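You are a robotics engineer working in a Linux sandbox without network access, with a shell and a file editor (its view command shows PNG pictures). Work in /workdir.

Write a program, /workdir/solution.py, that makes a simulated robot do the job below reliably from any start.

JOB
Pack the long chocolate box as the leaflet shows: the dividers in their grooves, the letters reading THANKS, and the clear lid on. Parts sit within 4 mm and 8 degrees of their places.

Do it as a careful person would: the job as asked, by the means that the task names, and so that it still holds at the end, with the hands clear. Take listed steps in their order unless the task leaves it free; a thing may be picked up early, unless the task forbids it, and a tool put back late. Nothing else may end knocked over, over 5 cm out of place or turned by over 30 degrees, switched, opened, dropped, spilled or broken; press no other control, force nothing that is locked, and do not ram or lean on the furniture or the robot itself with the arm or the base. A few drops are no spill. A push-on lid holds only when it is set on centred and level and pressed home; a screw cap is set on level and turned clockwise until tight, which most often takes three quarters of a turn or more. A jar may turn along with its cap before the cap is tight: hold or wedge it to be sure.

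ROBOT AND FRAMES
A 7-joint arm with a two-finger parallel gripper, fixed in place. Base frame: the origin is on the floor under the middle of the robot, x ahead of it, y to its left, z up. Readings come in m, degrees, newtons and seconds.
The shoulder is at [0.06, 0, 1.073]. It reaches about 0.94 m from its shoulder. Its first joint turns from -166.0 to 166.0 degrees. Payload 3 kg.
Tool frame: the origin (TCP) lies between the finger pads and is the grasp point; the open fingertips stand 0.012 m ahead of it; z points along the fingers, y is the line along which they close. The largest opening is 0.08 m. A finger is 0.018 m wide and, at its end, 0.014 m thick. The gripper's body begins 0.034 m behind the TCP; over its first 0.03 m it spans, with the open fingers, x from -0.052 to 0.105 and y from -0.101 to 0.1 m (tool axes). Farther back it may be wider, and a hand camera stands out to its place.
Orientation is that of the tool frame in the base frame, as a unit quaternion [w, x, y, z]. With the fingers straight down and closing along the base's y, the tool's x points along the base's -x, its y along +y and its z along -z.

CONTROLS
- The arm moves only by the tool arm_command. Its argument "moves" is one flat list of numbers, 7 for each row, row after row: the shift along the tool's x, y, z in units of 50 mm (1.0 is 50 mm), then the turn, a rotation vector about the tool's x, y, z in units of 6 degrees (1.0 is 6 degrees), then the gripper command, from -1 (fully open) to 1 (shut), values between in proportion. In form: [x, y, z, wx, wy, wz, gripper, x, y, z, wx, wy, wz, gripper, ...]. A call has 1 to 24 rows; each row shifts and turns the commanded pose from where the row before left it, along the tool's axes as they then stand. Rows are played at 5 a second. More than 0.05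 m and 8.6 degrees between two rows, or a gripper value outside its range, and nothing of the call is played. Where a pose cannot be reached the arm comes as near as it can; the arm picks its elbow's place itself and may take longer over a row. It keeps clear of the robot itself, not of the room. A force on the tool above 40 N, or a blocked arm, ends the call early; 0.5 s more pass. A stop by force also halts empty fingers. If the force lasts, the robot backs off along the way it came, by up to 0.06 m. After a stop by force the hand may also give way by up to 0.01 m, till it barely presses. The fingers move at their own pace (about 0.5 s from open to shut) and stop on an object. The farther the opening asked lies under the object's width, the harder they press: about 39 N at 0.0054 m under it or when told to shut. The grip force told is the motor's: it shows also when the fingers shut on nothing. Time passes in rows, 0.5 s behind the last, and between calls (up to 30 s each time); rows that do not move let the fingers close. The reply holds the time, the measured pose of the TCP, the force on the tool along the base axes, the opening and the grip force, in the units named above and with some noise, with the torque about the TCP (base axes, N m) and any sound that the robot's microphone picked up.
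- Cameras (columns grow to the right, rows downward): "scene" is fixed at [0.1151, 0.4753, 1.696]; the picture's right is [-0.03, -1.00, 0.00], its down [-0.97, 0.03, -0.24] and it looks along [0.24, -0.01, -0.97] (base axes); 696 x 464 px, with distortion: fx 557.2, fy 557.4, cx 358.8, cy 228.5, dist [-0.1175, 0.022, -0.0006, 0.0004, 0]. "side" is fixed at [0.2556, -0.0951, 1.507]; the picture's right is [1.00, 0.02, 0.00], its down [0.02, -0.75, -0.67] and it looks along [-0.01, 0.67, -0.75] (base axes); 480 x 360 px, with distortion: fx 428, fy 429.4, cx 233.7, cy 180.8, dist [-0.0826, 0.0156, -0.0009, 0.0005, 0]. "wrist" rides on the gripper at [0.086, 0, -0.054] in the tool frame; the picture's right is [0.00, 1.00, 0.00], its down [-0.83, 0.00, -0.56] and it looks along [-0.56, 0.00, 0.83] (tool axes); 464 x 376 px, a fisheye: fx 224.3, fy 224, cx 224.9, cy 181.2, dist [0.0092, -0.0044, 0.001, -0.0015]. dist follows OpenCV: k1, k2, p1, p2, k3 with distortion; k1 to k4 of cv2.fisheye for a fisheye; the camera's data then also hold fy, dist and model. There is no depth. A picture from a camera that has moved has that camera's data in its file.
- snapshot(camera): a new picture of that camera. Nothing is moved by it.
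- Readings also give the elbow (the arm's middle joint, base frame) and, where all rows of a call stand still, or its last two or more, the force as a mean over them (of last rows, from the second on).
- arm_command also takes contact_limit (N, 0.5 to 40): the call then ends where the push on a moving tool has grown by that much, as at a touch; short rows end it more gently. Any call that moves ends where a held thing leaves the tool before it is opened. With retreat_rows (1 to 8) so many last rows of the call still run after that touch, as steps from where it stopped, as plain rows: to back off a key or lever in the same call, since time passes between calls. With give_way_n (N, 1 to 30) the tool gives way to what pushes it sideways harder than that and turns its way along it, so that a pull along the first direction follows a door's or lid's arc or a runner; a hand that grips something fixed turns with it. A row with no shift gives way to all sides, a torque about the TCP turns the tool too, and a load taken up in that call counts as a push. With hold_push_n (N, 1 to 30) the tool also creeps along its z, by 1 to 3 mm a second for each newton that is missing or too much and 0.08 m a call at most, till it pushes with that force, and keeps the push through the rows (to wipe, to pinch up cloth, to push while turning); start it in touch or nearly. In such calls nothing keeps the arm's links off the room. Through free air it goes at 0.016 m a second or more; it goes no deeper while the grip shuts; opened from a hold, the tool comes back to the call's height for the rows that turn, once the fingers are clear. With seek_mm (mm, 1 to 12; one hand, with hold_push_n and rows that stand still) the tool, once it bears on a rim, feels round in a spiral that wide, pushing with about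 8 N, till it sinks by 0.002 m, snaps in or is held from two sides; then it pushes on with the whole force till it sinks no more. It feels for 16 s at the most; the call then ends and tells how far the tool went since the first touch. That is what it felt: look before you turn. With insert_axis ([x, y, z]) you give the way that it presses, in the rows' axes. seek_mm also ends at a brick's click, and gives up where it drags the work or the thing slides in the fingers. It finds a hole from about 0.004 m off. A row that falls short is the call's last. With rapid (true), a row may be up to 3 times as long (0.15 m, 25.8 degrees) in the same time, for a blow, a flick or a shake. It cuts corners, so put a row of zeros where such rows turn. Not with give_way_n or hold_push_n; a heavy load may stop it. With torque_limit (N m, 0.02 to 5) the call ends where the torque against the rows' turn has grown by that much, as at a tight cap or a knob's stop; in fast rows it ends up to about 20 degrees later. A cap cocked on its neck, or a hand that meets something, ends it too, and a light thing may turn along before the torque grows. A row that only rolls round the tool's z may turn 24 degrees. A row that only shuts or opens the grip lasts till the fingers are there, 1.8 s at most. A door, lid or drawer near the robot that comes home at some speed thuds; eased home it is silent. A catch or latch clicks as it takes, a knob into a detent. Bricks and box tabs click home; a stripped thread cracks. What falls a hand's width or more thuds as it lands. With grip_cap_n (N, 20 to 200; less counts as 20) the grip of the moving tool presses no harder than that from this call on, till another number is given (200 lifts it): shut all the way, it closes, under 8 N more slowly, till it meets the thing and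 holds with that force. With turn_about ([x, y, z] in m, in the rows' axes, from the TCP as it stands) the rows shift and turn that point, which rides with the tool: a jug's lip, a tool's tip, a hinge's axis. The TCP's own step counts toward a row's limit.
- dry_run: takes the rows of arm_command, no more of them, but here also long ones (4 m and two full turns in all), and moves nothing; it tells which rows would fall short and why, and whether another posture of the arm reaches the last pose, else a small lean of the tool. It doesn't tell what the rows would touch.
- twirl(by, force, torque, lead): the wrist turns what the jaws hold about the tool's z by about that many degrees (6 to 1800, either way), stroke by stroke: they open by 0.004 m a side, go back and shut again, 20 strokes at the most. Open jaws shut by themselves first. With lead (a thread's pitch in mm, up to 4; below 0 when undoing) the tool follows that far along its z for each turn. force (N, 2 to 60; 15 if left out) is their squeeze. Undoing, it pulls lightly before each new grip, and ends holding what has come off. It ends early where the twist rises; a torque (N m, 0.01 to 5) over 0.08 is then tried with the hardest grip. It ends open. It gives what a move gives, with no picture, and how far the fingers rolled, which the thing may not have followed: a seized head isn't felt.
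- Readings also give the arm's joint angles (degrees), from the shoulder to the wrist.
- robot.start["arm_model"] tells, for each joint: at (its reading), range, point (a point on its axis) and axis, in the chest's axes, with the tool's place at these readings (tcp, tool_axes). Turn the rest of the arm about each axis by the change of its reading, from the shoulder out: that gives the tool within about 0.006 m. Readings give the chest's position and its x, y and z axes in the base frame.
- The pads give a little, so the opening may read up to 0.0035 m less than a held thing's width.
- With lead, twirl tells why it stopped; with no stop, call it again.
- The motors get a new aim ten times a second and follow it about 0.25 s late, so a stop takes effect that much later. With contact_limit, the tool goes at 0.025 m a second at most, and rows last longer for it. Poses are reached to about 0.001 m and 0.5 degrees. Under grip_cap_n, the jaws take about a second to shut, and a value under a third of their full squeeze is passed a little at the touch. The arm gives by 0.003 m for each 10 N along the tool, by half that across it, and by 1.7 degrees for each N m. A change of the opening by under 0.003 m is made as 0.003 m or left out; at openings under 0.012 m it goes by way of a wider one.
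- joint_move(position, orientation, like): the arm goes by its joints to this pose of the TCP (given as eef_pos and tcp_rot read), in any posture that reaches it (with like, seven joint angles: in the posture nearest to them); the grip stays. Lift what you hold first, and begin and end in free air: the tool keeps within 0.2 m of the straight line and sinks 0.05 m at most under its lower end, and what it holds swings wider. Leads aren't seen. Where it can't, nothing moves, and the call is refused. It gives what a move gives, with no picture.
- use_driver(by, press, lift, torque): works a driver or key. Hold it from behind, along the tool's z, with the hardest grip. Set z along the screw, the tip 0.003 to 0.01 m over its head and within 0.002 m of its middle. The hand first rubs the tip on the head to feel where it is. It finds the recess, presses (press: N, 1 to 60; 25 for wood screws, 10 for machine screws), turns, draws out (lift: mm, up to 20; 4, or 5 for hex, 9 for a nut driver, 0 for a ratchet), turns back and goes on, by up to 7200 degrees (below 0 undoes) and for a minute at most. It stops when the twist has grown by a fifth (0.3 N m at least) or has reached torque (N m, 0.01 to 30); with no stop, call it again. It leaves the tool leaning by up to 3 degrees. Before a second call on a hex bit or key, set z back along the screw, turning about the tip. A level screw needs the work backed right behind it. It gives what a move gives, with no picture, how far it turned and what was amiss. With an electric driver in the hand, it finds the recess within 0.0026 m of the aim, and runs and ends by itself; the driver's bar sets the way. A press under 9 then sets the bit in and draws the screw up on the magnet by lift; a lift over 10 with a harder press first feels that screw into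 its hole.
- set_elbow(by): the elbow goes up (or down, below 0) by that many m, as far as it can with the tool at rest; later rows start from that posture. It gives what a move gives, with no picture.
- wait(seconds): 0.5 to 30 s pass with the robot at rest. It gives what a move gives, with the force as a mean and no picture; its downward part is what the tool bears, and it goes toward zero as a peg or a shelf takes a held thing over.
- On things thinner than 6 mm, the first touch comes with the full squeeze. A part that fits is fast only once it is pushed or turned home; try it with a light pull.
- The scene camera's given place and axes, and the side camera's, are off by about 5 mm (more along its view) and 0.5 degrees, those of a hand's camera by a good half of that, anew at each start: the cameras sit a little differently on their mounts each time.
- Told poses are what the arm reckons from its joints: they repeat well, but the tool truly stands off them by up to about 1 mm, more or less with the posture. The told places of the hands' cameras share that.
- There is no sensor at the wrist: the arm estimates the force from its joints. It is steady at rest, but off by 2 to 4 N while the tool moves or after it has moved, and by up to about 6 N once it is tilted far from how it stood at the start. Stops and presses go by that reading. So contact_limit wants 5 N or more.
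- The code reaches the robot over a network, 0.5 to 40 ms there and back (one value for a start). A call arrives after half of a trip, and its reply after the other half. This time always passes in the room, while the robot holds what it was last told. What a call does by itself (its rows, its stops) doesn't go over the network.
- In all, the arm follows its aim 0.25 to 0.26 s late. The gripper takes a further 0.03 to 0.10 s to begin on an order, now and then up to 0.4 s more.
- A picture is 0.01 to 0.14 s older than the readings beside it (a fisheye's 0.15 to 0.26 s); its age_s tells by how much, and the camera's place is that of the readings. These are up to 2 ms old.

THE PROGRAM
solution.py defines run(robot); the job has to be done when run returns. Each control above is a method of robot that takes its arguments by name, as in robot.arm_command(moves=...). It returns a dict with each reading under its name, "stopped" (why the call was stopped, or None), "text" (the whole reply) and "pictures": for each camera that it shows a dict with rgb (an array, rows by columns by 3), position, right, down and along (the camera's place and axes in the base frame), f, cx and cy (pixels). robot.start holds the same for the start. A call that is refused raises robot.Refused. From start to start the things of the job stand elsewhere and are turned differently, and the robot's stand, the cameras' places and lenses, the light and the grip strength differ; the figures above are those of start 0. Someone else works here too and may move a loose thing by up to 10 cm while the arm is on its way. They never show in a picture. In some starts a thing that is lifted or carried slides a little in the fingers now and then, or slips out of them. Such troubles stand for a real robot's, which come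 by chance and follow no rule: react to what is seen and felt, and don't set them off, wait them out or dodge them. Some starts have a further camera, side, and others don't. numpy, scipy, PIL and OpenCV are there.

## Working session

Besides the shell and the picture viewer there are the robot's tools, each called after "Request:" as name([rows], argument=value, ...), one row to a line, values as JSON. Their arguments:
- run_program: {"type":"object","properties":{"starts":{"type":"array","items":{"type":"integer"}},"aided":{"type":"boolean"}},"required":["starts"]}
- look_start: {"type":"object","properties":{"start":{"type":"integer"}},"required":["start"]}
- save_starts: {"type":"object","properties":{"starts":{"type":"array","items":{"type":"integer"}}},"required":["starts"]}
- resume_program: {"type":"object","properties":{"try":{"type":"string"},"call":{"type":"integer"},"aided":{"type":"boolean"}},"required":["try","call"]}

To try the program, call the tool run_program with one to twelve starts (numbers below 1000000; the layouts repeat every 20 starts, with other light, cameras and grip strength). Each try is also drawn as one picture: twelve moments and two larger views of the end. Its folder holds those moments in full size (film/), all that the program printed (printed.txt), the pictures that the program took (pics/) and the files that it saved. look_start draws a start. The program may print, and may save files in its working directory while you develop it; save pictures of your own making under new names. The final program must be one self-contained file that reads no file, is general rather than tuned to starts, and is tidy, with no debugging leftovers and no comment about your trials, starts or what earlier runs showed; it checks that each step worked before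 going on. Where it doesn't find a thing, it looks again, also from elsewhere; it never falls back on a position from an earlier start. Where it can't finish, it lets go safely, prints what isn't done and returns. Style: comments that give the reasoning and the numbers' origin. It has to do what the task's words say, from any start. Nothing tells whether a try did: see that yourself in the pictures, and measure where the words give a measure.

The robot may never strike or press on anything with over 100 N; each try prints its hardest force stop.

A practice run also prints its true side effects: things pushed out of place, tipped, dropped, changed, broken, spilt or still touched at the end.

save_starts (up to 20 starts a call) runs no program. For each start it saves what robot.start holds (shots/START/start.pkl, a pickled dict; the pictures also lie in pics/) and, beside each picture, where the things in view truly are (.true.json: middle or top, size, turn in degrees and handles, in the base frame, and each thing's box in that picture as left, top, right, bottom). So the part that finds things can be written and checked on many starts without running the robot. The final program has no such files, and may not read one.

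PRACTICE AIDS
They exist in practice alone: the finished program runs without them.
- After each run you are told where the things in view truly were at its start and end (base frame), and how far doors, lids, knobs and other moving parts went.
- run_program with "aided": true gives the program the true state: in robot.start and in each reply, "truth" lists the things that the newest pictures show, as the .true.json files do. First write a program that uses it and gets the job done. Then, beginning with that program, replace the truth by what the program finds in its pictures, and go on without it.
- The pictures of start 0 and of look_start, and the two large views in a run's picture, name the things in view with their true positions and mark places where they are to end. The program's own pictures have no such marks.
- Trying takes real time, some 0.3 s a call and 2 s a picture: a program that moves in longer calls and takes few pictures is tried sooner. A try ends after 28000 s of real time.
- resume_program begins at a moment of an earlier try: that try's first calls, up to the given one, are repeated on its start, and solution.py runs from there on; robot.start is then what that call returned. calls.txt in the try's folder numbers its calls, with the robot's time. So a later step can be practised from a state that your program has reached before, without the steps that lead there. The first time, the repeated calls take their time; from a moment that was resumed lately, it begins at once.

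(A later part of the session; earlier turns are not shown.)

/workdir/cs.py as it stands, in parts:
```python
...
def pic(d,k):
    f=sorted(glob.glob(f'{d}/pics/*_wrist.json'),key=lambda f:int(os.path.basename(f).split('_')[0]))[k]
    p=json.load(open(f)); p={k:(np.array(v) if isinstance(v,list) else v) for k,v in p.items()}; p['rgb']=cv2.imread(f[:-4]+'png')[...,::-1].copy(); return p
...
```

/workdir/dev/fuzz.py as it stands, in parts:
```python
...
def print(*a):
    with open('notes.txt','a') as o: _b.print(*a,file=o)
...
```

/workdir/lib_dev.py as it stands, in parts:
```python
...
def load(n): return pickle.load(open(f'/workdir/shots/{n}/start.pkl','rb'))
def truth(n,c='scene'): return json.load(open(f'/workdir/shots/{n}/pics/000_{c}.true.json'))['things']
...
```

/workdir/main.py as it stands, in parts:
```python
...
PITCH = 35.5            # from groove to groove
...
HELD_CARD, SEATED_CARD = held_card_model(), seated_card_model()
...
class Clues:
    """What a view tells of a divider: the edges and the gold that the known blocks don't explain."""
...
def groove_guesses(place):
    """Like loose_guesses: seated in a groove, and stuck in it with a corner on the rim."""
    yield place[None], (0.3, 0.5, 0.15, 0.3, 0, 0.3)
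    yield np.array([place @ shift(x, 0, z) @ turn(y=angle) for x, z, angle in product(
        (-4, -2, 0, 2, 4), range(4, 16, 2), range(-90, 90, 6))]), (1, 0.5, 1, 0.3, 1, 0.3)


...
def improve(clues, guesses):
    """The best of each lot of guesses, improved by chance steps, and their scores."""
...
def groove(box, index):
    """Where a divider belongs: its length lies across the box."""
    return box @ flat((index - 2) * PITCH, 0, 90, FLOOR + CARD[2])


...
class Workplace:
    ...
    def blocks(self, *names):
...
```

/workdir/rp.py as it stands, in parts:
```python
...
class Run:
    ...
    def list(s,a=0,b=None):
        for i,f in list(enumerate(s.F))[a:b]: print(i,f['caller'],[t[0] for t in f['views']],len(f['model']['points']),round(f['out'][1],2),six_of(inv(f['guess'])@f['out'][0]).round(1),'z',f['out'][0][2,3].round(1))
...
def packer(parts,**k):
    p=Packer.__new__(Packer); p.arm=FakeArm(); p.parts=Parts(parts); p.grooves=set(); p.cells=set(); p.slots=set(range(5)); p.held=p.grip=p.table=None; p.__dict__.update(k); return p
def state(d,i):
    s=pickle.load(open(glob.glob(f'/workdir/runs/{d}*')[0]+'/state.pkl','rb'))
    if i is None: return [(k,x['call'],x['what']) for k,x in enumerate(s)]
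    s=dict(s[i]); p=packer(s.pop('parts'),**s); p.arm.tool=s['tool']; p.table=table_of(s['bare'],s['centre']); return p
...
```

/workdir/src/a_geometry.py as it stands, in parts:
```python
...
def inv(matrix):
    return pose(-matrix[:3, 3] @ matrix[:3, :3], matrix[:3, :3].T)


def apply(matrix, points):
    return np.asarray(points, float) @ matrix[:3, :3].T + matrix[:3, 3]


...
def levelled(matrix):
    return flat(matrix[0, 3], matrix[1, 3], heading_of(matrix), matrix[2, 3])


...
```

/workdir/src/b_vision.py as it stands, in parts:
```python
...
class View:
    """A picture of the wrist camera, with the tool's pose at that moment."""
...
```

```bash
cd /workdir && cat tc2.py cs.py dev/fuzz.py dev/fbox.py build.py ed.py tr.sh; ls dev keep
```

```text
from cs import *
from multiprocessing import Pool
import sys,time
C=cases()
def scene(p):
    b,r=p.blocks('box'),p.blocks('rack')
    return b[1:5]+r[:6]+p.blocks(*'TANKS'), b[:1]+b[5:]+r[6:]+p.blocks('H')+p.blocks('leaflet')[:1]
def one(i):
    e=C[i]; p=e['p']; V=views_of(e); t=time.time(); near=p.parts['divider'][:3,3]
    try: p.refit('box',V[0])
    except Trouble: pass
    plain,golden=scene(p); cl=[Clues(v,plain,golden) for v in V]; t1=time.time()-t
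    rel=Relief(p.others('divider','leaflet'),near); box=p.parts['box']
    cards,sc=improve(cl,loose_guesses(near,rel)); sc=sc*((rel.clearances(cards)<-2.5).mean(1)<0.1)
    G=[g for k in range(5) if k not in p.grooves for g in groove_guesses(groove(box,k))]+list(floor_guesses(box))
    c2,s2=improve(cl,G); cards=np.r_[cards,c2]; sc=np.r_[sc,s2]
    dist=np.array([np.linalg.norm(cards[:,:3,3]-c,axis=1) for c,_ in e['loose']])
    b=sc.argmax(); j=dist[:,b].argmin(); far=dist.min(0)>12; f=np.where(far,sc,-9).argmax()
    return f"{i} {e['tag']:9} {sc[b]:.2f} miss {(cards[b,:3,3]-e['loose'][j][0]).round(1)} tilt {min(tilt_of(cards[b]),180-tilt_of(cards[b])):.0f} true {e['loose'][j][1]['tilt']} at {apply(inv(box),e['loose'][j][0]).round()} | false {sc[f]:.2f} {dist.min(0)[f]:.0f} | {t1:.1f} {time.time()-t:.0f}s"
if __name__=='__main__':
    cv2.setNumThreads(1)
    with Pool(2) as P: print('\n'.join(P.map(one,[int(a) for a in sys.argv[1:]] or range(len(C)))))
from rp import *
def cases(pattern='keep/*'):
    out=[]
    for d in sorted(glob.glob(pattern)):
        if not os.path.exists(d+'/data.pkl'): continue
        D=pickle.load(open(d+'/data.pkl','rb')); TR=pickle.load(open(d+'/truth.pkl','rb'))
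        for e in D:
            if e['last']-e['first']<3: continue
            ks=range(e['first'],e['first']+4)
            T={tuple(t['centre']):t for k in ks for t in TR.get(k) or [] if t['name']=='card divider'}
            p=packer(e['parts'],grooves=e['grooves'],slots=e['slots'])
            known=[groove(p.parts['box'],i) for i in p.grooves]+[slot(p.parts['rack'],i) for i in p.slots]
            loose=[(np.array(c)*1e3-(0,0,720),t) for c,t in T.items() if all(np.linalg.norm(np.array(c)*1e3-(0,0,720)-k[:3,3])>4.5 for k in known)]
            out.append(dict(e,d=d,ks=ks,p=p,known=known,loose=loose,tag=d.split('/')[1][1:].replace('start','')+':'+str(e['first'])))
    return out
def pic(d,k):
    f=sorted(glob.glob(f'{d}/pics/*_wrist.json'),key=lambda f:int(os.path.basename(f).split('_')[0]))[k]
    p=json.load(open(f)); p={k:(np.array(v) if isinstance(v,list) else v) for k,v in p.items()}; p['rgb']=cv2.imread(f[:-4]+'png')[...,::-1].copy(); return p
def views_of(e,ks=None,opening=80):
    V=[View(pic(e['d'],k),opening,e['mount'],1) for k in ks or e['ks']]
    for v in V: v.balance(table_gain(v,v.tool[:2,3]))
    return V
def crop(im,c,h=70,k=1.6):
    im=cv2.copyMakeBorder(np.ascontiguousarray(im),h,h,h,h,0); x,y=np.clip(c,0,(463,375)).astype(int); return up(im[y:y+2*h,x:x+2*h],k)
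_P=[None]; _COUNT=[None]; _DATA=[]; _SEEN=set()
def _truths(robot,name):
    return [t for t in robot._r.snapshot(camera='wrist')['truth'] if name in t['name']]
_play=Arm.play
def _fplay(self,rows,**limits):
    p=_P[0]
    if _COUNT[0] is not None and p.held and self.opening==0:
        n=_COUNT[0]
        if n<len(rows):
            _COUNT[0]=None; g=1-min(self.width+12,80)/40
            _play(self,rows[:n]+[r[:6]+[g] for r in rows[n:n+1]],**limits); self.origin=self.tool
            print('  DROP',p.held,self.tool[:3,3].round(),'call',_CALL[0])
            return 'the held thing left the tool'
        _COUNT[0]-=len(rows)
    return _play(self,rows,**limits)
Arm.play=_fplay
_lk2=Workplace.look
_LAST=[None]
class _R2(_R):
    def __getattr__(s,n):
        f=_R.__getattr__(s,n)
        def g(**k):
            r=f(**k)
            if n=='snapshot': _LAST[0]=r.get('truth'); _TR[_N[0]+1]=r.get('truth')
            if _CALL[0]>3000: raise SystemError('too many calls')
            return r
        return g
_TR={}
def _near(at,name='card divider'):
    T=[t for k in range(_N[0]-3,_N[0]+1) for t in _TR.get(k) or [] if t['name']==name]
    if not T: return None
    c=min(T,key=lambda t:np.linalg.norm(np.array(t['centre'])*1e3-(0,0,720)-at))
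    return (np.array(c['centre'])*1e3-(0,0,720)-at).round(1).tolist(),c.get('tilt')
_md=Workplace.measure_divider
def _fmd(self,*a):
    e=dict(first=_N[0]+1,call=_CALL[0],parts=dict(self.parts),grooves=set(self.grooves),slots=set(self.slots),mount=self.mount); _DATA.append(e)
    try:
        c=e['card']=_md(self,*a); print('   card',apply(inv(self.parts['box']),c[:3,3]).round(),'lean',np.degrees(np.arcsin(c[2,1])).round(),'xup',np.degrees(np.arcsin(c[2,0])).round(),'pics',e['first'],_N[0],'miss',_near(c[:3,3])); return c
    finally: e['last']=_N[0]
Workplace.measure_divider=_fmd
import builtins as _b
def print(*a):
    with open('notes.txt','a') as o: _b.print(*a,file=o)
def run(robot):
    np.set_printoptions(suppress=True,linewidth=200)
    open('trace.txt','w').close(); open('notes.txt','w').close()
    try: _main(_R2(robot))
    finally:
        for n,x in (('fits',_LOG),('state',_STATE),('data',_DATA),('truth',_TR)): _pk.dump(x,open(n+'.pkl','wb'))
_cg=Packer.check_grip
def _fcg(self,*a,**k):
    r=_cg(self,*a,**k)
    key=(self.held,len(self.slots))
    if key not in _SEEN and not k: _SEEN.add(key); _COUNT[0]=int(_RNG[0].integers(0,13))
    return r
Packer.check_grip=_fcg
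_RNG=[None]
def _main(robot):
    p=_P[0]=Packer(robot); p.attempt(p.survey)
    _RNG[0]=np.random.default_rng(int(abs(p.parts['box'][0,3])*100))
    for k in range(5):
        if not p.attempt(p.place_divider,k): _b.print('GAVE UP',k); return
        print('done',k,_CALL[0])
import glob,sys
src=''.join(open(f).read() for f in sorted(glob.glob('/workdir/src/[a-y]_*.py')))
open('/workdir/main.py','w').write(src.rstrip()+'\n')
extra=''.join('\n\n'+open(f'/workdir/dev/{n}.py').read() for n in sys.argv[1:])
if len(sys.argv)>1 or 'def run(' in src: open('/workdir/solution.py','w').write(src.rstrip()+'\n'+extra)
def sub(f,a,b):
    f='/workdir/'+f; s=open(f).read(); assert s.count(a)==1,(f,a,s.count(a)); open(f,'w').write(s.replace(a,b))
def cut(f,a,b,new=''):
    f='/workdir/'+f; s=open(f).read(); assert s.count(a)==1,(f,a,s.count(a)); i=s.index(a); j=s.index(b,i+1) if b else len(s); open(f,'w').write(s[:i]+new+s[j:])
#!/bin/bash
# tr.sh run first last
grep -v dry_run /workdir/runs/$1/trace.txt | paste -sd' ' | sed 's/ \([0-9]* pic[0-9]\)/\n\1/g' | sed 's/arm_command //; s/  */ /g; s/rows=0 t=None.*//; s/place_[a-z]*\///; s/: the force on the tool changed by as much as was asked[^m]*mm[^m]*/ TOUCH /; s/look_over\/look_from/lo/; s/\/move//' | awk -v a=$2 -v b=$3 '$1>=a && $1<=b' | cut -c1-220
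dev:
drops.py
exp.py
exp1.py
fbox.py
fuzz.py
ins.py
ldrop.py
lean.py
log.py
lrec.py
pinch.py
posture.py
reach.py
rec.py
snap.py
step.py

keep:
035_start0
035_start13
035_start21
035_start3
035_start4
035_start6
035_start7
035_start8
```

```bash
cd /workdir && cat rp.py dev/log.py dev/rec.py lib_dev.py; ls runs | tail -20; cat keep/035_start3/notes.txt | head -40
```

```text
from lib_dev import *
import main as M
from main import *
np.set_printoptions(suppress=True,linewidth=200)
class Run:
    def __init__(s,d):
        s.d=glob.glob(f'/workdir/runs/{d}*')[0]; s.P=pics(s.d); f=glob.glob(s.d+'/**/fits.pkl',recursive=True); s.F=pickle.load(open(f[0],'rb')) if f else []
    def view(s,t):
        v=View(s.P[t[0]],t[1],t[2],t[3]); v.number=t[0]; return v
    def get(s,i):
        f=s.F[i]; B=lambda l:[Block(-h,h,fr) for fr,h in l]
        m=Model.__new__(Model); m.__dict__.update(f['model']); m.blocks=B(m.blocks)
        return m,[s.view(t) for t in f['views']],f['guess'],f['sigma'],B(f['blocks']),f['reach']
    def list(s,a=0,b=None):
        for i,f in list(enumerate(s.F))[a:b]: print(i,f['caller'],[t[0] for t in f['views']],len(f['model']['points']),round(f['out'][1],2),six_of(inv(f['guess'])@f['out'][0]).round(1),'z',f['out'][0][2,3].round(1))
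def overlay(m,v,W,blocks=(),k=3,pad=25,size=None):
    im=up(v.rgb.clip(0,255).astype(np.uint8),k).copy()
    i,px,n,sl=edge_profiles(m,v,W,blocks,2)
    if len(i):
        off,f=nearest_edges(sl,2)
        for p,o,ok in zip(px,off,f): cv2.circle(im,(int((p[0]+.5)*k*16-8),int((p[1]+.5)*k*16-8)),20,(0,255,0) if ok and abs(o)<.9 else (255,0,0),-1,cv2.LINE_AA,4)
    else: px=v.project(W[None,:3,3])
    if size:
        c=((px.min(0)+px.max(0))/2*k).astype(int); im=cv2.copyMakeBorder(im,size[1],size[1],size[0],size[0],0); im=im[c[1]+size[1]//2:c[1]+size[1]*3//2,c[0]+size[0]//2:c[0]+size[0]*3//2].copy()
    cv2.putText(im,str(getattr(v,'number','')),(4,16),0,.55,(255,255,0),1)
    return im
def shows(r,idx,k=2.5,size=(800,500),cols=2):
    ims=[]
    for i in idx:
        m,vs,g,s,b,_=r.get(i); ims.append(overlay(m,vs[-1],r.F[i]['out'][0],b,k,size=size))
    save('a.png',grid(ims,cols))
class FakeArm:
    opening=80
def packer(parts,**k):
    p=Packer.__new__(Packer); p.arm=FakeArm(); p.parts=Parts(parts); p.grooves=set(); p.cells=set(); p.slots=set(range(5)); p.held=p.grip=p.table=None; p.__dict__.update(k); return p
def state(d,i):
    s=pickle.load(open(glob.glob(f'/workdir/runs/{d}*')[0]+'/state.pkl','rb'))
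    if i is None: return [(k,x['call'],x['what']) for k,x in enumerate(s)]
    s=dict(s[i]); p=packer(s.pop('parts'),**s); p.arm.tool=s['tool']; p.table=table_of(s['bare'],s['centre']); return p
def table_of(bare,centre):
    if bare is None: return None
    t=Table.__new__(Table); t.chart=Chart([],centre); t.bare=bare; t.sides=ConvexHull(t.chart.xy[bare]).equations; return t
import pickle as _pk, traceback as _tb, copy as _cp
_LOG=[]; _N=[0]; _CALL=[0]
_look=Workplace.look
def _lk(self,*a,**k):
    v=_look(self,*a,**k); _N[0]+=1; v.number=_N[0]; v.opening=self.arm.width; v.gain=np.median(v.rgb[100:250,100:350].reshape(-1,3)/np.maximum(v.picture['rgb'][100:250,100:350].reshape(-1,3),1),0); return v
Workplace.look=_lk
_mv=Arm.move
def _move(self,*g,**k):
    try: return _mv(self,*g,**k)
    finally:
        with open('trace.txt','a') as o: o.write(f"      miss {six_of(inv(g[-1])@self.tool).round(1)}\n")
Arm.move=_move
_fit=fit
def fit(model,views,guess,sigma,blocks=(),reach=8):
    vs=[(v.number,v.opening,v.mount.copy(),v.gain) for v in views]
    r=_fit(model,views,guess,sigma,blocks,reach)
    _LOG.append(dict(model=dict(model.__dict__,blocks=[(b.frame,b.half) for b in model.blocks]),views=vs,guess=guess,sigma=sigma,blocks=[(b.frame,b.half) for b in blocks],reach=reach,out=r,caller='/'.join(f.name for f in _tb.extract_stack()[-4:-1])))
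    return r
_STATE=[]
_att=Packer.attempt
def attempt(self,action,*a):
    _STATE.append(dict(call=_CALL[0],what=(action.__name__,*a),parts=dict(self.parts),grooves=set(self.grooves),cells=set(self.cells),slots=set(self.slots),mount=self.mount,tool=self.arm.tool,bare=self.table and self.table.bare,centre=self.centre))
    return _att(self,action,*a)
Packer.attempt=attempt
_run=run
class _R:
    def __init__(s,r): s._r=r; s.start=r.start; s.Refused=r.Refused
    def __getattr__(s,n):
        def f(**k):
            r=getattr(s._r,n)(**k); _CALL[0]+=1
            with open('trace.txt','a') as o:
                o.write(f"{_CALL[0]} pic{_N[0]+(n=='snapshot')} {n} {'/'.join(f.name for f in _tb.extract_stack()[7:-1] if f.name not in ('attempt','_move','play','_lk','look','<genexpr>'))} rows={len(k.get('moves',[]))//7} t={r.get('time_s')} p={r.get('eef_pos')} f={r.get('force')} w={r.get('grip_width')} J5={(r.get('joint angles') or [0]*7)[4:6]} {r.get('stopped') or ''} {r['text'][:200] if r.get('would fall short') else ''} {r.get('sound') or r.get('sounds') or ''}\n")
            return r
        return f
def run(robot):
    np.set_printoptions(suppress=True,linewidth=200)
    open('trace.txt','w').close()
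    try: _run(_R(robot))
    finally: _pk.dump(_LOG,open('fits.pkl','wb')); _pk.dump(_STATE,open('state.pkl','wb'))
def _truth(robot,arm,at,name='card divider'):
    T=robot.snapshot(camera='wrist')['truth']
    T=[t for t in T if t['name']==name]
    if not T: return None
    c=min(T,key=lambda t:np.hypot(*(np.array(t['centre'][:2])*1e3-at[:2])))
    return (np.array(c['centre'])*1e3-(0,0,720)).round(1),c.get('tilt'),c.get('yaw')
_md=Workplace.measure_divider
def md(self,o):
    c=_md(self,o); print('   card',c[:3,3].round(1),'lean',np.degrees(np.arcsin(c[2,1])).round(),'x up',np.degrees(np.arcsin(c[2,0])).round(),'pic',_N[0],'call',_CALL[0],'truth',_truth(self.robot,self.arm,c[:3,3])); return c
Workplace.measure_divider=md
for _n in ('plan_by_faces','plan_by_edges'):
    def _w(n):
        f=getattr(Packer,n)
        def g(self,card,*a):
            r=f(self,card,*a)
            if r is not None and _tb.extract_stack()[-2].name!='plan_by_edges': print('     ',n[8:],*a,polar(card@r[n=='plan_by_faces'])[2:5].round(), a and polar(r[1]@r[0])[2:5].round())
            return r
        setattr(Packer,n,g)
    _w(_n)
def _run(robot):
    p=Packer(robot); arm=p.arm; p.attempt(p.survey)
    rng=np.random.default_rng(int(abs(p.parts['box'][0,3])*10))
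    for k,what in enumerate(rng.permutation(['rack','box','table','table','box'])):
        p.fetch_divider(k)
        at={'table':lambda:flat(*p.free_spots('divider',p.parts['rack'][:2,3])[0],0),'rack':lambda:p.parts['rack']@shift(rng.uniform(-30,30),rng.uniform(-70,70)),'box':lambda:p.parts['box']@shift(rng.uniform(-90,90),rng.uniform(-25,25))}[what]()[:2,3]
        p.go(flat(*at,azimuth(at)+s,75)@DOWN@turn(x=rng.choice([-8,8])) for s in rng.uniform(120,330,8))
        d=rng.normal(size=2)*8; arm.opening=14
        arm.play([arm.row(shift(*d))]*2+[arm.row(np.eye(4))]*2); arm.origin=arm.tool
        print(k,what); p.recover(Slipped('x'))
        if not p.attempt(p.place_divider,k): print('GAVE UP'); return
        print('  done',_CALL[0])
import pickle, json, numpy as np, cv2
def load(n): return pickle.load(open(f'/workdir/shots/{n}/start.pkl','rb'))
def truth(n,c='scene'): return json.load(open(f'/workdir/shots/{n}/pics/000_{c}.true.json'))['things']
def save(name,im): cv2.imwrite('/workdir/v/'+name,cv2.cvtColor(np.ascontiguousarray(im).astype(np.uint8),cv2.COLOR_RGB2BGR))
def up(im,k): return cv2.resize(im,None,fx=k,fy=k,interpolation=cv2.INTER_CUBIC)
from scipy.spatial.transform import Rotation as Rot
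def Rq(q): return Rot.from_quat([q[1],q[2],q[3],q[0]]).as_matrix()
def grid(ims,n):
    ims=list(ims)
    while len(ims)%n: ims.append(np.zeros_like(ims[0]))
    return np.vstack([np.hstack(ims[i:i+n]) for i in range(0,len(ims),n)])
import glob,os
def rundir(k): return sorted(glob.glob(f'/workdir/runs/{k:03d}_*'))
def pics(d,cam='wrist'):
    out=[]
    for f in sorted(glob.glob(f'{d}/pics/*_{cam}.json'),key=lambda f:int(os.path.basename(f).split('_')[0])):
        p=json.load(open(f)); p={k:(np.array(v) if isinstance(v,list) else v) for k,v in p.items()}
        p['rgb']=cv2.imread(f[:-4]+'png')[...,::-1].copy(); p['n']=int(os.path.basename(f).split('_')[0]); out.append(p)
    return out
def alltruth(n):
    d={}
    for k in (n%20,n%20+20,n%20+40):
        for c in ('scene','side','wrist'):
            for t in truth(k,c):
                if 'yaw' in t: d[(t['name'],tuple(t['centre']))]=t
    return list(d.values())
034_start212
034_start213
034_start214
034_start215
034_start216
034_start217
034_start218
034_start219
034_start223
034_start224
034_start229
034_start231
035_start0
035_start13
035_start21
035_start3
035_start4
035_start6
035_start7
035_start8
  DROP divider [333. 236.  72.] call 36
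Trouble: the part slipped out of the fingers.
   card [-70.  51.  20.] lean -0.0 xup -89.0 pics 12 19 miss ([-0.9, 0.8, -0.2], 90)
Trouble: the divider did not go in.
Trouble: the divider did not go in.
Trouble: the divider did not go in.
Trouble: the divider did not go in.
Trouble: the divider did not go in.
Trouble: the divider did not go in.
Trouble: the divider did not go in.
Trouble: the divider did not go in.
Trouble: the divider did not go in.
```

```bash
cd /workdir && time python tc2.py
```

```text
0 35_13:27  0.52 miss [-0.6 -0.7 -1.4] tilt 90 true 90 at [24. -0. 19.] | false 0.12 16 | 2.2 9s
1 35_13:36  0.57 miss [-0.8 -0.2 -0.9] tilt 90 true 90 at [24.  1. 19.] | false 0.23 12 | 2.2 9s
2 35_21:10  0.71 miss [-1.7  0.6 -0.6] tilt 0 true 0 at [-70.  55.  13.] | false 0.16 57 | 2.1 9s
3 35_3:12   0.56 miss [-0.  -0.5  0.6] tilt 88 true 90 at [-70.  50.  19.] | false 0.10 54 | 2.0 9s
4 35_4:9    0.57 miss [ 0.3  0.4 -0.2] tilt 0 true 0 at [-97.  75.  14.] | false 0.13 76 | 2.0 9s
5 35_4:15   0.69 miss [-0.8  0.2  0.1] tilt 0 true 0 at [-69.  51.  13.] | false 0.15 56 | 2.1 9s
6 35_4:40   0.32 miss [ 0.3  1.  -0.2] tilt 23 true 23 at [35. -2. 23.] | false 0.24 18 | 2.2 9s
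7 35_4:48   0.33 miss [ 1.8  1.2 -1.3] tilt 24 true 23 at [36. -2. 23.] | false 0.23 127 | 2.1 9s
8 35_4:52   0.36 miss [ 1.7  1.  -1.7] tilt 24 true 23 at [36. -3. 24.] | false 0.19 19 | 2.1 9s
9 35_4:56   0.35 miss [ 2.   0.8 -1.9] tilt 24 true 23 at [36. -3. 23.] | false 0.16 14 | 2.0 9s
10 35_4:60   0.33 miss [-10.9  13.5   1.5] tilt 81 true 0 at [-33.  11.  18.] | false 0.33 17 | 2.1 9s
11 35_4:100  0.38 miss [ 0.2  0.8 -0.8] tilt 30 true 29 at [68.  1. 25.] | false 0.23 18 | 2.0 8s
12 35_4:106  0.33 miss [-0.2 -0.  -0.6] tilt 30 true 29 at [68.  2. 25.] | false 0.20 21 | 2.0 8s
13 35_6:17   0.53 miss [ 0.9  0.6 -1.2] tilt 90 true 90 at [-23.   0.  19.] | false 0.20 32 | 2.0 9s
14 35_7:17   0.63 miss [-0.5  0.7  0.8] tilt 0 true 0 at [-32.   2.  31.] | false 0.22 20 | 2.1 9s
15 35_7:34   0.59 miss [ 0.7  1.1 -0.7] tilt 90 true 90 at [24. -2. 19.] | false 0.23 13 | 2.0 8s
16 35_7:40   0.53 miss [-0.6  2.1 -0.9] tilt 90 true 90 at [24. -2. 19.] | false 0.20 14 | 2.0 9s
17 35_7:56   0.58 miss [-0.8  0.1  0.4] tilt 7 true 6 at [71. 49. 15.] | false 0.17 13 | 2.0 8s
18 35_7:64   0.40 miss [ 0.5 -0.4 -0.9] tilt 90 true 90 at [22.  1. 19.] | false 0.22 20 | 1.9 8s
19 35_7:68   0.35 miss [-1.  -1.1 -1.2] tilt 90 true 90 at [22.  1. 19.] | false 0.24 43 | 2.0 8s
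20 35_7:72   0.33 miss [-0.5 -0.5 -0.6] tilt 90 true 90 at [23.  1. 19.] | false 0.16 36 | 2.1 8s
21 35_7:76   0.33 miss [-1.  -0.3  0.6] tilt 90 true 90 at [24.  2. 19.] | false 0.22 38 | 1.9 8s
22 35_7:80   1.34 miss [-0.8  1.3 -0.8] tilt 90 true 90 at [-104. -188.    1.] | false 0.49 13 | 2.0 8s
23 35_7:84   1.34 miss [-0.8  1.3 -0.6] tilt 90 true 90 at [ -96. -193.    1.] | false 0.46 13 | 2.0 8s
24 35_7:88   1.04 miss [-0.6  1.5 -1.5] tilt 63 true 62 at [-159.  -43.    7.] | false 0.34 14 | 2.0 8s
25 35_7:92   1.01 miss [-0.7  2.5 -1.9] tilt 65 true 64 at [-155.  -40.    7.] | false 0.16 23 | 2.0 9s
26 35_7:96   0.94 miss [-1.1  2.5 -0.7] tilt 66 true 64 at [-156.  -43.    7.] | false 0.15 23 | 2.1 8s
27 35_7:100  1.01 miss [-1.1  2.3 -0.2] tilt 65 true 65 at [-155.  -39.    6.] | false 0.13 23 | 2.1 8s
28 35_7:104  0.96 miss [-0.8  2.3 -0.1] tilt 64 true 65 at [-156.  -39.    6.] | false 0.13 21 | 1.9 8s
29 35_7:108  0.60 miss [ 0.8  0.8 -1. ] tilt 0 true 0 at [-141. -162.   13.] | false 0.03 60 | 1.8 8s
30 35_8:18   0.33 miss [ 0.6 -0.2  1.2] tilt 23 true 23 at [-36.  -1.  22.] | false 0.26 15 | 2.0 9s
31 35_8:40   0.25 miss [-79.9   0.7  30.3] tilt 48 true 23 at [-36.  -1.  23.] | false 0.25 85 | 2.0 9s
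32 35_8:46   0.23 miss [-78.9   8.8  13.7] tilt 90 true 23 at [-36.  -2.  21.] | false 0.23 81 | 2.0 9s
33 35_8:52   0.24 miss [ 0.2 -0.6  0.9] tilt 23 true 23 at [-36.  -1.  22.] | false 0.19 17 | 2.1 9s
34 35_8:58   0.24 miss [ 0.2 -0.5  1. ] tilt 23 true 23 at [-36.  -1.  22.] | false 0.19 17 | 2.0 9s
35 35_8:80   0.46 miss [  3.7 -88.  -13. ] tilt 79 true 23 at [36. -2. 22.] | false 0.46 89 | 2.0 8s
36 35_8:84   0.24 miss [0.5 0.1 0.4] tilt 24 true 23 at [36. -2. 21.] | false 0.24 83 | 1.9 8s
37 35_8:132  0.52 miss [  2.5 -81.8 -10.2] tilt 90 true 23 at [37. -2. 22.] | false 0.52 82 | 2.0 8s
38 35_8:140  0.56 miss [  3.5 -86.7 -12. ] tilt 84 true 23 at [37. -1. 22.] | false 0.56 88 | 2.0 8s
39 35_8:150  0.49 miss [  4.7 -90.3 -15. ] tilt 86 true 23 at [37. -2. 22.] | false 0.49 92 | 1.8 8s
40 35_8:186  0.37 miss [ 0.  -0.   0.1] tilt 60 true 56 at [-7. -7. 10.] | false 0.23 17 | 1.9 8s
41 35_8:242  0.33 miss [0.6 1.1 1. ] tilt 23 true 23 at [38. -1. 22.] | false 0.25 17 | 1.9 8s
42 35_8:246  0.31 miss [1.  0.7 1.6] tilt 23 true 23 at [37. -2. 21.] | false 0.23 16 | 1.9 8s
43 35_8:250  0.37 miss [ 0.9 -0.1 -0.3] tilt 25 true 23 at [37. -1. 22.] | false 0.26 14 | 1.9 8s
real	3m24.403s
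user	6m4.567s
sys	0m8.971s
```

```bash
cd /workdir && cp -r runs/034_* keep/ && cat > tseat.py <<'EOF'
from cs import *
from multiprocessing import Pool
import sys
def scene(p):
    b,r=p.blocks('box'),p.blocks('rack')
    return b[1:5]+r[:6]+p.blocks(*'TANKS'), b[:1]+b[5:]+r[6:]+p.blocks('H')+p.blocks('leaflet')[:1]
def items(d):
    F=pickle.load(open(d+'/fits.pkl','rb')); S=pickle.load(open(d+'/state.pkl','rb'))
    TR=pickle.load(open(d+'/truth.pkl','rb')) if os.path.exists(d+'/truth.pkl') else None
    for i,f in enumerate(F):
        if f['caller'].endswith('shows') and len(f['model']['points'])==len(SEATED_CARD.points) and f['model']['names'][0]=='gold':
            box=levelled(F[i-1]['out'][0]); idx=int(round(apply(inv(box),f['guess'][:3,3])[0]/PITCH+2))
            t=f['views'][0]; v=View(pic(d,t[0]),t[1],t[2],t[3])
            p=packer(dict(S[1]['parts'],box=box),grooves=set(range(idx)),slots=set()); tr='?'
            if TR:
                T=[(np.linalg.norm(np.array(x['centre'])*1e3-(0,0,720)-f['guess'][:3,3]).round(),x['tilt']) for x in TR[t[0]] if x['name']=='card divider']
                tr=min(T) if T else None
            yield t[0],idx,v,p,tr,f['out'][1]
def one(d):
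    out=[]
    for k,idx,v,p,tr,sh in list(items(d))[:14]:
        cl=[Clues(v,*scene(p))]; box=p.parts['box']
        c,s=improve(cl,groove_guesses(groove(box,idx)))
        e=improve(cl,groove_guesses(groove(box,idx+1)))[1] if idx<4 else [0,0]
        out.append(f'{k}:{idx} {s[0]:.2f}/{s[1:].max():.2f} e{e[0]:.2f}'+('' if tr=='?' else f' T{tr and (int(tr[0]),tr[1])}'))
    return d[5:]+' '+' | '.join(out)
if __name__=='__main__':
    cv2.setNumThreads(1)
    with Pool(2) as P: print('\n'.join(P.map(one,sorted(glob.glob('keep/*')))))
EOF
time python tseat.py
```

```text
multiprocessing.pool.RemoteTraceback: 
"""
Traceback (most recent call last):
  File "/workdir/tseat.py", line 21, in one
    for k,idx,v,p,tr,sh in list(items(d))[:14]:
                           ~~~~^^^^^^^^^^
  File "/workdir/tseat.py", line 13, in items
    t=f['views'][0]; v=View(pic(d,t[0]),t[1],t[2],t[3])
                            ~~~^^^^^^^^
  File "/workdir/cs.py", line 17, in pic
    f=sorted(glob.glob(f'{d}/pics/*_wrist.json'),key=lambda f:int(os.path.basename(f).split('_')[0]))[k]
      ~~~~~~~~~~~~~~~~~~~~~~~~~~~~~~~~~~~~~~~~~~~~~~~~~~~~~~~~~~~~~~~~~~~~~~~~~~~~~~~~~~~~~~~~~~~~~~~^^^
IndexError: list index out of range
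"""

The above exception was the direct cause of the following exception:

Traceback (most recent call last):
  File "/workdir/tseat.py", line 29, in <module>
    with Pool(2) as P: print('\n'.join(P.map(one,sorted(glob.glob('keep/*')))))
                                       ~~~~~^^^^^^^^^^^^^^^^^^^^^^^^^^^^^^^^^
IndexError: list index out of range

real	0m34.330s
user	0m52.745s
sys	0m1.849s
```

```bash
cd /workdir && for d in keep/*; do echo $d $(ls $d/pics 2>/dev/null | wc -l); done | paste -sd' '; rm -rf keep/034_*; time python tseat.py
```

```text
keep/034_start212 0 keep/034_start213 0 keep/034_start214 0 keep/034_start215 0 keep/034_start216 0 keep/034_start217 0 keep/034_start218 0 keep/034_start219 0 keep/034_start223 0 keep/034_start224 0 keep/034_start229 0 keep/034_start231 0 keep/035_start0 78 keep/035_start13 102 keep/035_start21 82 keep/035_start3 134 keep/035_start4 236 keep/035_start6 86 keep/035_start7 236 keep/035_start8 512
035_start0 11:0 0.34/0.32 e-0.05 T(1, 0) | 12:0 0.44/0.40 e-0.17 T(1, 0) | 16:1 0.35/0.37 e-0.00 T(1, 0) | 17:1 0.32/0.35 e-0.00 T(0, 0) | 20:2 0.26/0.37 e0.01 T(7, 26) | 21:2 0.32/0.43 e-0.02 T(7, 26) | 22:2 0.07/0.12 e-0.00 T(7, 26) | 26:3 0.47/0.44 e-0.00 T(1, 0) | 27:3 0.29/0.33 e-0.00 T(1, 0) | 35:4 0.33/0.33 e0.00 T(8, 10) | 36:4 0.38/0.52 e0.00 T(8, 10)
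035_start13 11:0 0.43/0.46 e-0.07 T(7, 9) | 12:0 0.47/0.47 e0.08 T(7, 9) | 15:1 0.36/0.39 e-0.10 T(1, 0) | 16:1 0.23/0.34 e-0.16 T(0, 0) | 19:2 0.36/0.53 e-0.06 T(7, 25) | 20:2 0.30/0.45 e0.11 T(7, 25) | 21:2 0.12/0.17 e-0.00 T(8, 25) | 25:3 0.03/0.31 e-0.05 T(13, 90) | 26:3 0.03/0.41 e-0.00 T(12, 90) | 31:3 0.02/0.31 e-0.04 T(13, 90) | 32:3 0.02/0.30 e-0.00 T(14, 90) | 33:3 0.34/0.37 e-0.00 T(13, 90) | 34:3 0.03/0.26 e-0.06 T(12, 90) | 35:3 0.10/0.31 e-0.00 T(13, 90)
035_start21 17:0 0.44/0.40 e-0.08 T(2, 0) | 21:1 0.33/0.58 e-0.00 T(9, 12) | 22:1 0.26/0.38 e-0.00 T(9, 12) | 23:1 0.10/0.20 e-0.00 T(9, 12) | 27:2 0.31/0.28 e-0.00 T(2, 0) | 28:2 0.37/0.36 e-0.00 T(1, 0) | 32:3 0.38/0.42 e-0.00 T(1, 0) | 33:3 0.34/0.38 e-0.00 T(1, 0) | 37:4 0.31/0.30 e0.00 T(0, 0) | 38:4 0.36/0.32 e0.00 T(1, 0)
035_start3 10:0 -0.00/0.12 e-0.00 T(50, 90) | 11:0 -0.00/0.08 e0.01 T(50, 90)
035_start4 22:0 0.39/0.38 e-0.04 T(0, 0) | 26:1 0.36/0.39 e-0.00 T(2, 0) | 27:1 0.30/0.31 e-0.00 T(2, 0) | 31:2 0.30/0.27 e-0.00 T(1, 0) | 32:2 0.34/0.36 e0.00 T(1, 0) | 33:2 0.13/0.13 e-0.00 T(1, 0) | 34:2 0.39/0.36 e-0.04 T(2, 0) | 38:3 0.35/0.52 e-0.00 T(7, 23) | 39:3 0.32/0.52 e-0.10 T(7, 23) | 95:3 0.30/0.31 e-0.00 T(1, 0) | 98:4 0.30/0.50 e0.00 T(9, 29) | 99:4 0.24/0.33 e0.00 T(9, 29) | 104:4 0.19/0.25 e0.00 T(9, 29) | 105:4 0.23/0.38 e0.00 T(9, 29)
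035_start6 10:0 0.31/0.28 e-0.00 T(1, 0) | 11:0 0.38/0.35 e-0.00 T(1, 0) | 15:1 0.02/0.25 e-0.00 T(13, 90) | 16:1 0.08/0.35 e-0.04 T(13, 90) | 21:1 0.17/0.27 e-0.00 T(13, 90) | 22:1 0.11/0.26 e-0.00 T(13, 90) | 23:1 0.03/0.24 e-0.00 T(12, 90) | 24:1 0.03/0.25 e-0.00 T(12, 90) | 25:1 0.19/0.27 e-0.00 T(12, 90) | 29:2 0.27/0.24 e-0.00 T(1, 0) | 30:2 0.32/0.33 e-0.00 T(1, 0) | 34:3 0.38/0.39 e-0.00 T(1, 0) | 35:3 0.28/0.28 e-0.00 T(1, 0) | 39:4 0.20/0.23 e0.00 T(1, 0)
035_start7 10:0 0.23/0.31 e-0.00 T(6, 23) | 11:0 0.26/0.41 e-0.00 T(7, 23) | 12:0 0.15/0.13 e-0.00 T(7, 23) | 15:1 0.35/0.62 e-0.00 T(15, 0) | 16:1 0.06/0.62 e-0.12 T(15, 0) | 24:1 0.44/0.41 e-0.14 T(2, 0) | 28:2 0.42/0.34 e-0.00 T(9, 12) | 29:2 0.34/0.52 e-0.00 T(8, 12) | 32:3 0.09/0.36 e-0.00 T(13, 90) | 33:3 0.03/0.24 e-0.10 T(12, 90) | 38:3 0.07/0.24 e-0.00 T(10, 90) | 39:3 0.23/0.31 e-0.00 T(10, 90) | 44:3 0.16/0.27 e0.00 T(12, 90) | 45:3 0.21/0.25 e-0.00 T(11, 90)
035_start8 11:0 0.31/0.28 e-0.00 T(3, 0) | 12:0 0.38/0.38 e-0.00 T(2, 0) | 16:1 0.27/0.52 e-0.00 T(5, 23) | 17:1 0.30/0.47 e-0.12 T(5, 23) | 38:1 0.28/0.45 e-0.02 T(5, 23) | 39:1 0.22/0.44 e0.08 T(5, 23) | 44:1 0.24/0.33 e-0.15 T(5, 23) | 45:1 0.29/0.43 e0.15 T(5, 23) | 50:1 0.29/0.37 e-0.12 T(5, 23) | 51:1 0.27/0.43 e0.16 T(6, 23) | 56:1 0.28/0.39 e-0.16 T(5, 23) | 57:1 0.28/0.39 e0.14 T(6, 23) | 62:1 0.33/0.41 e-0.16 T(5, 23) | 63:1 0.14/0.17 e-0.00 T(5, 23)
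real	0m31.103s
user	0m55.865s
sys	0m1.791s
```

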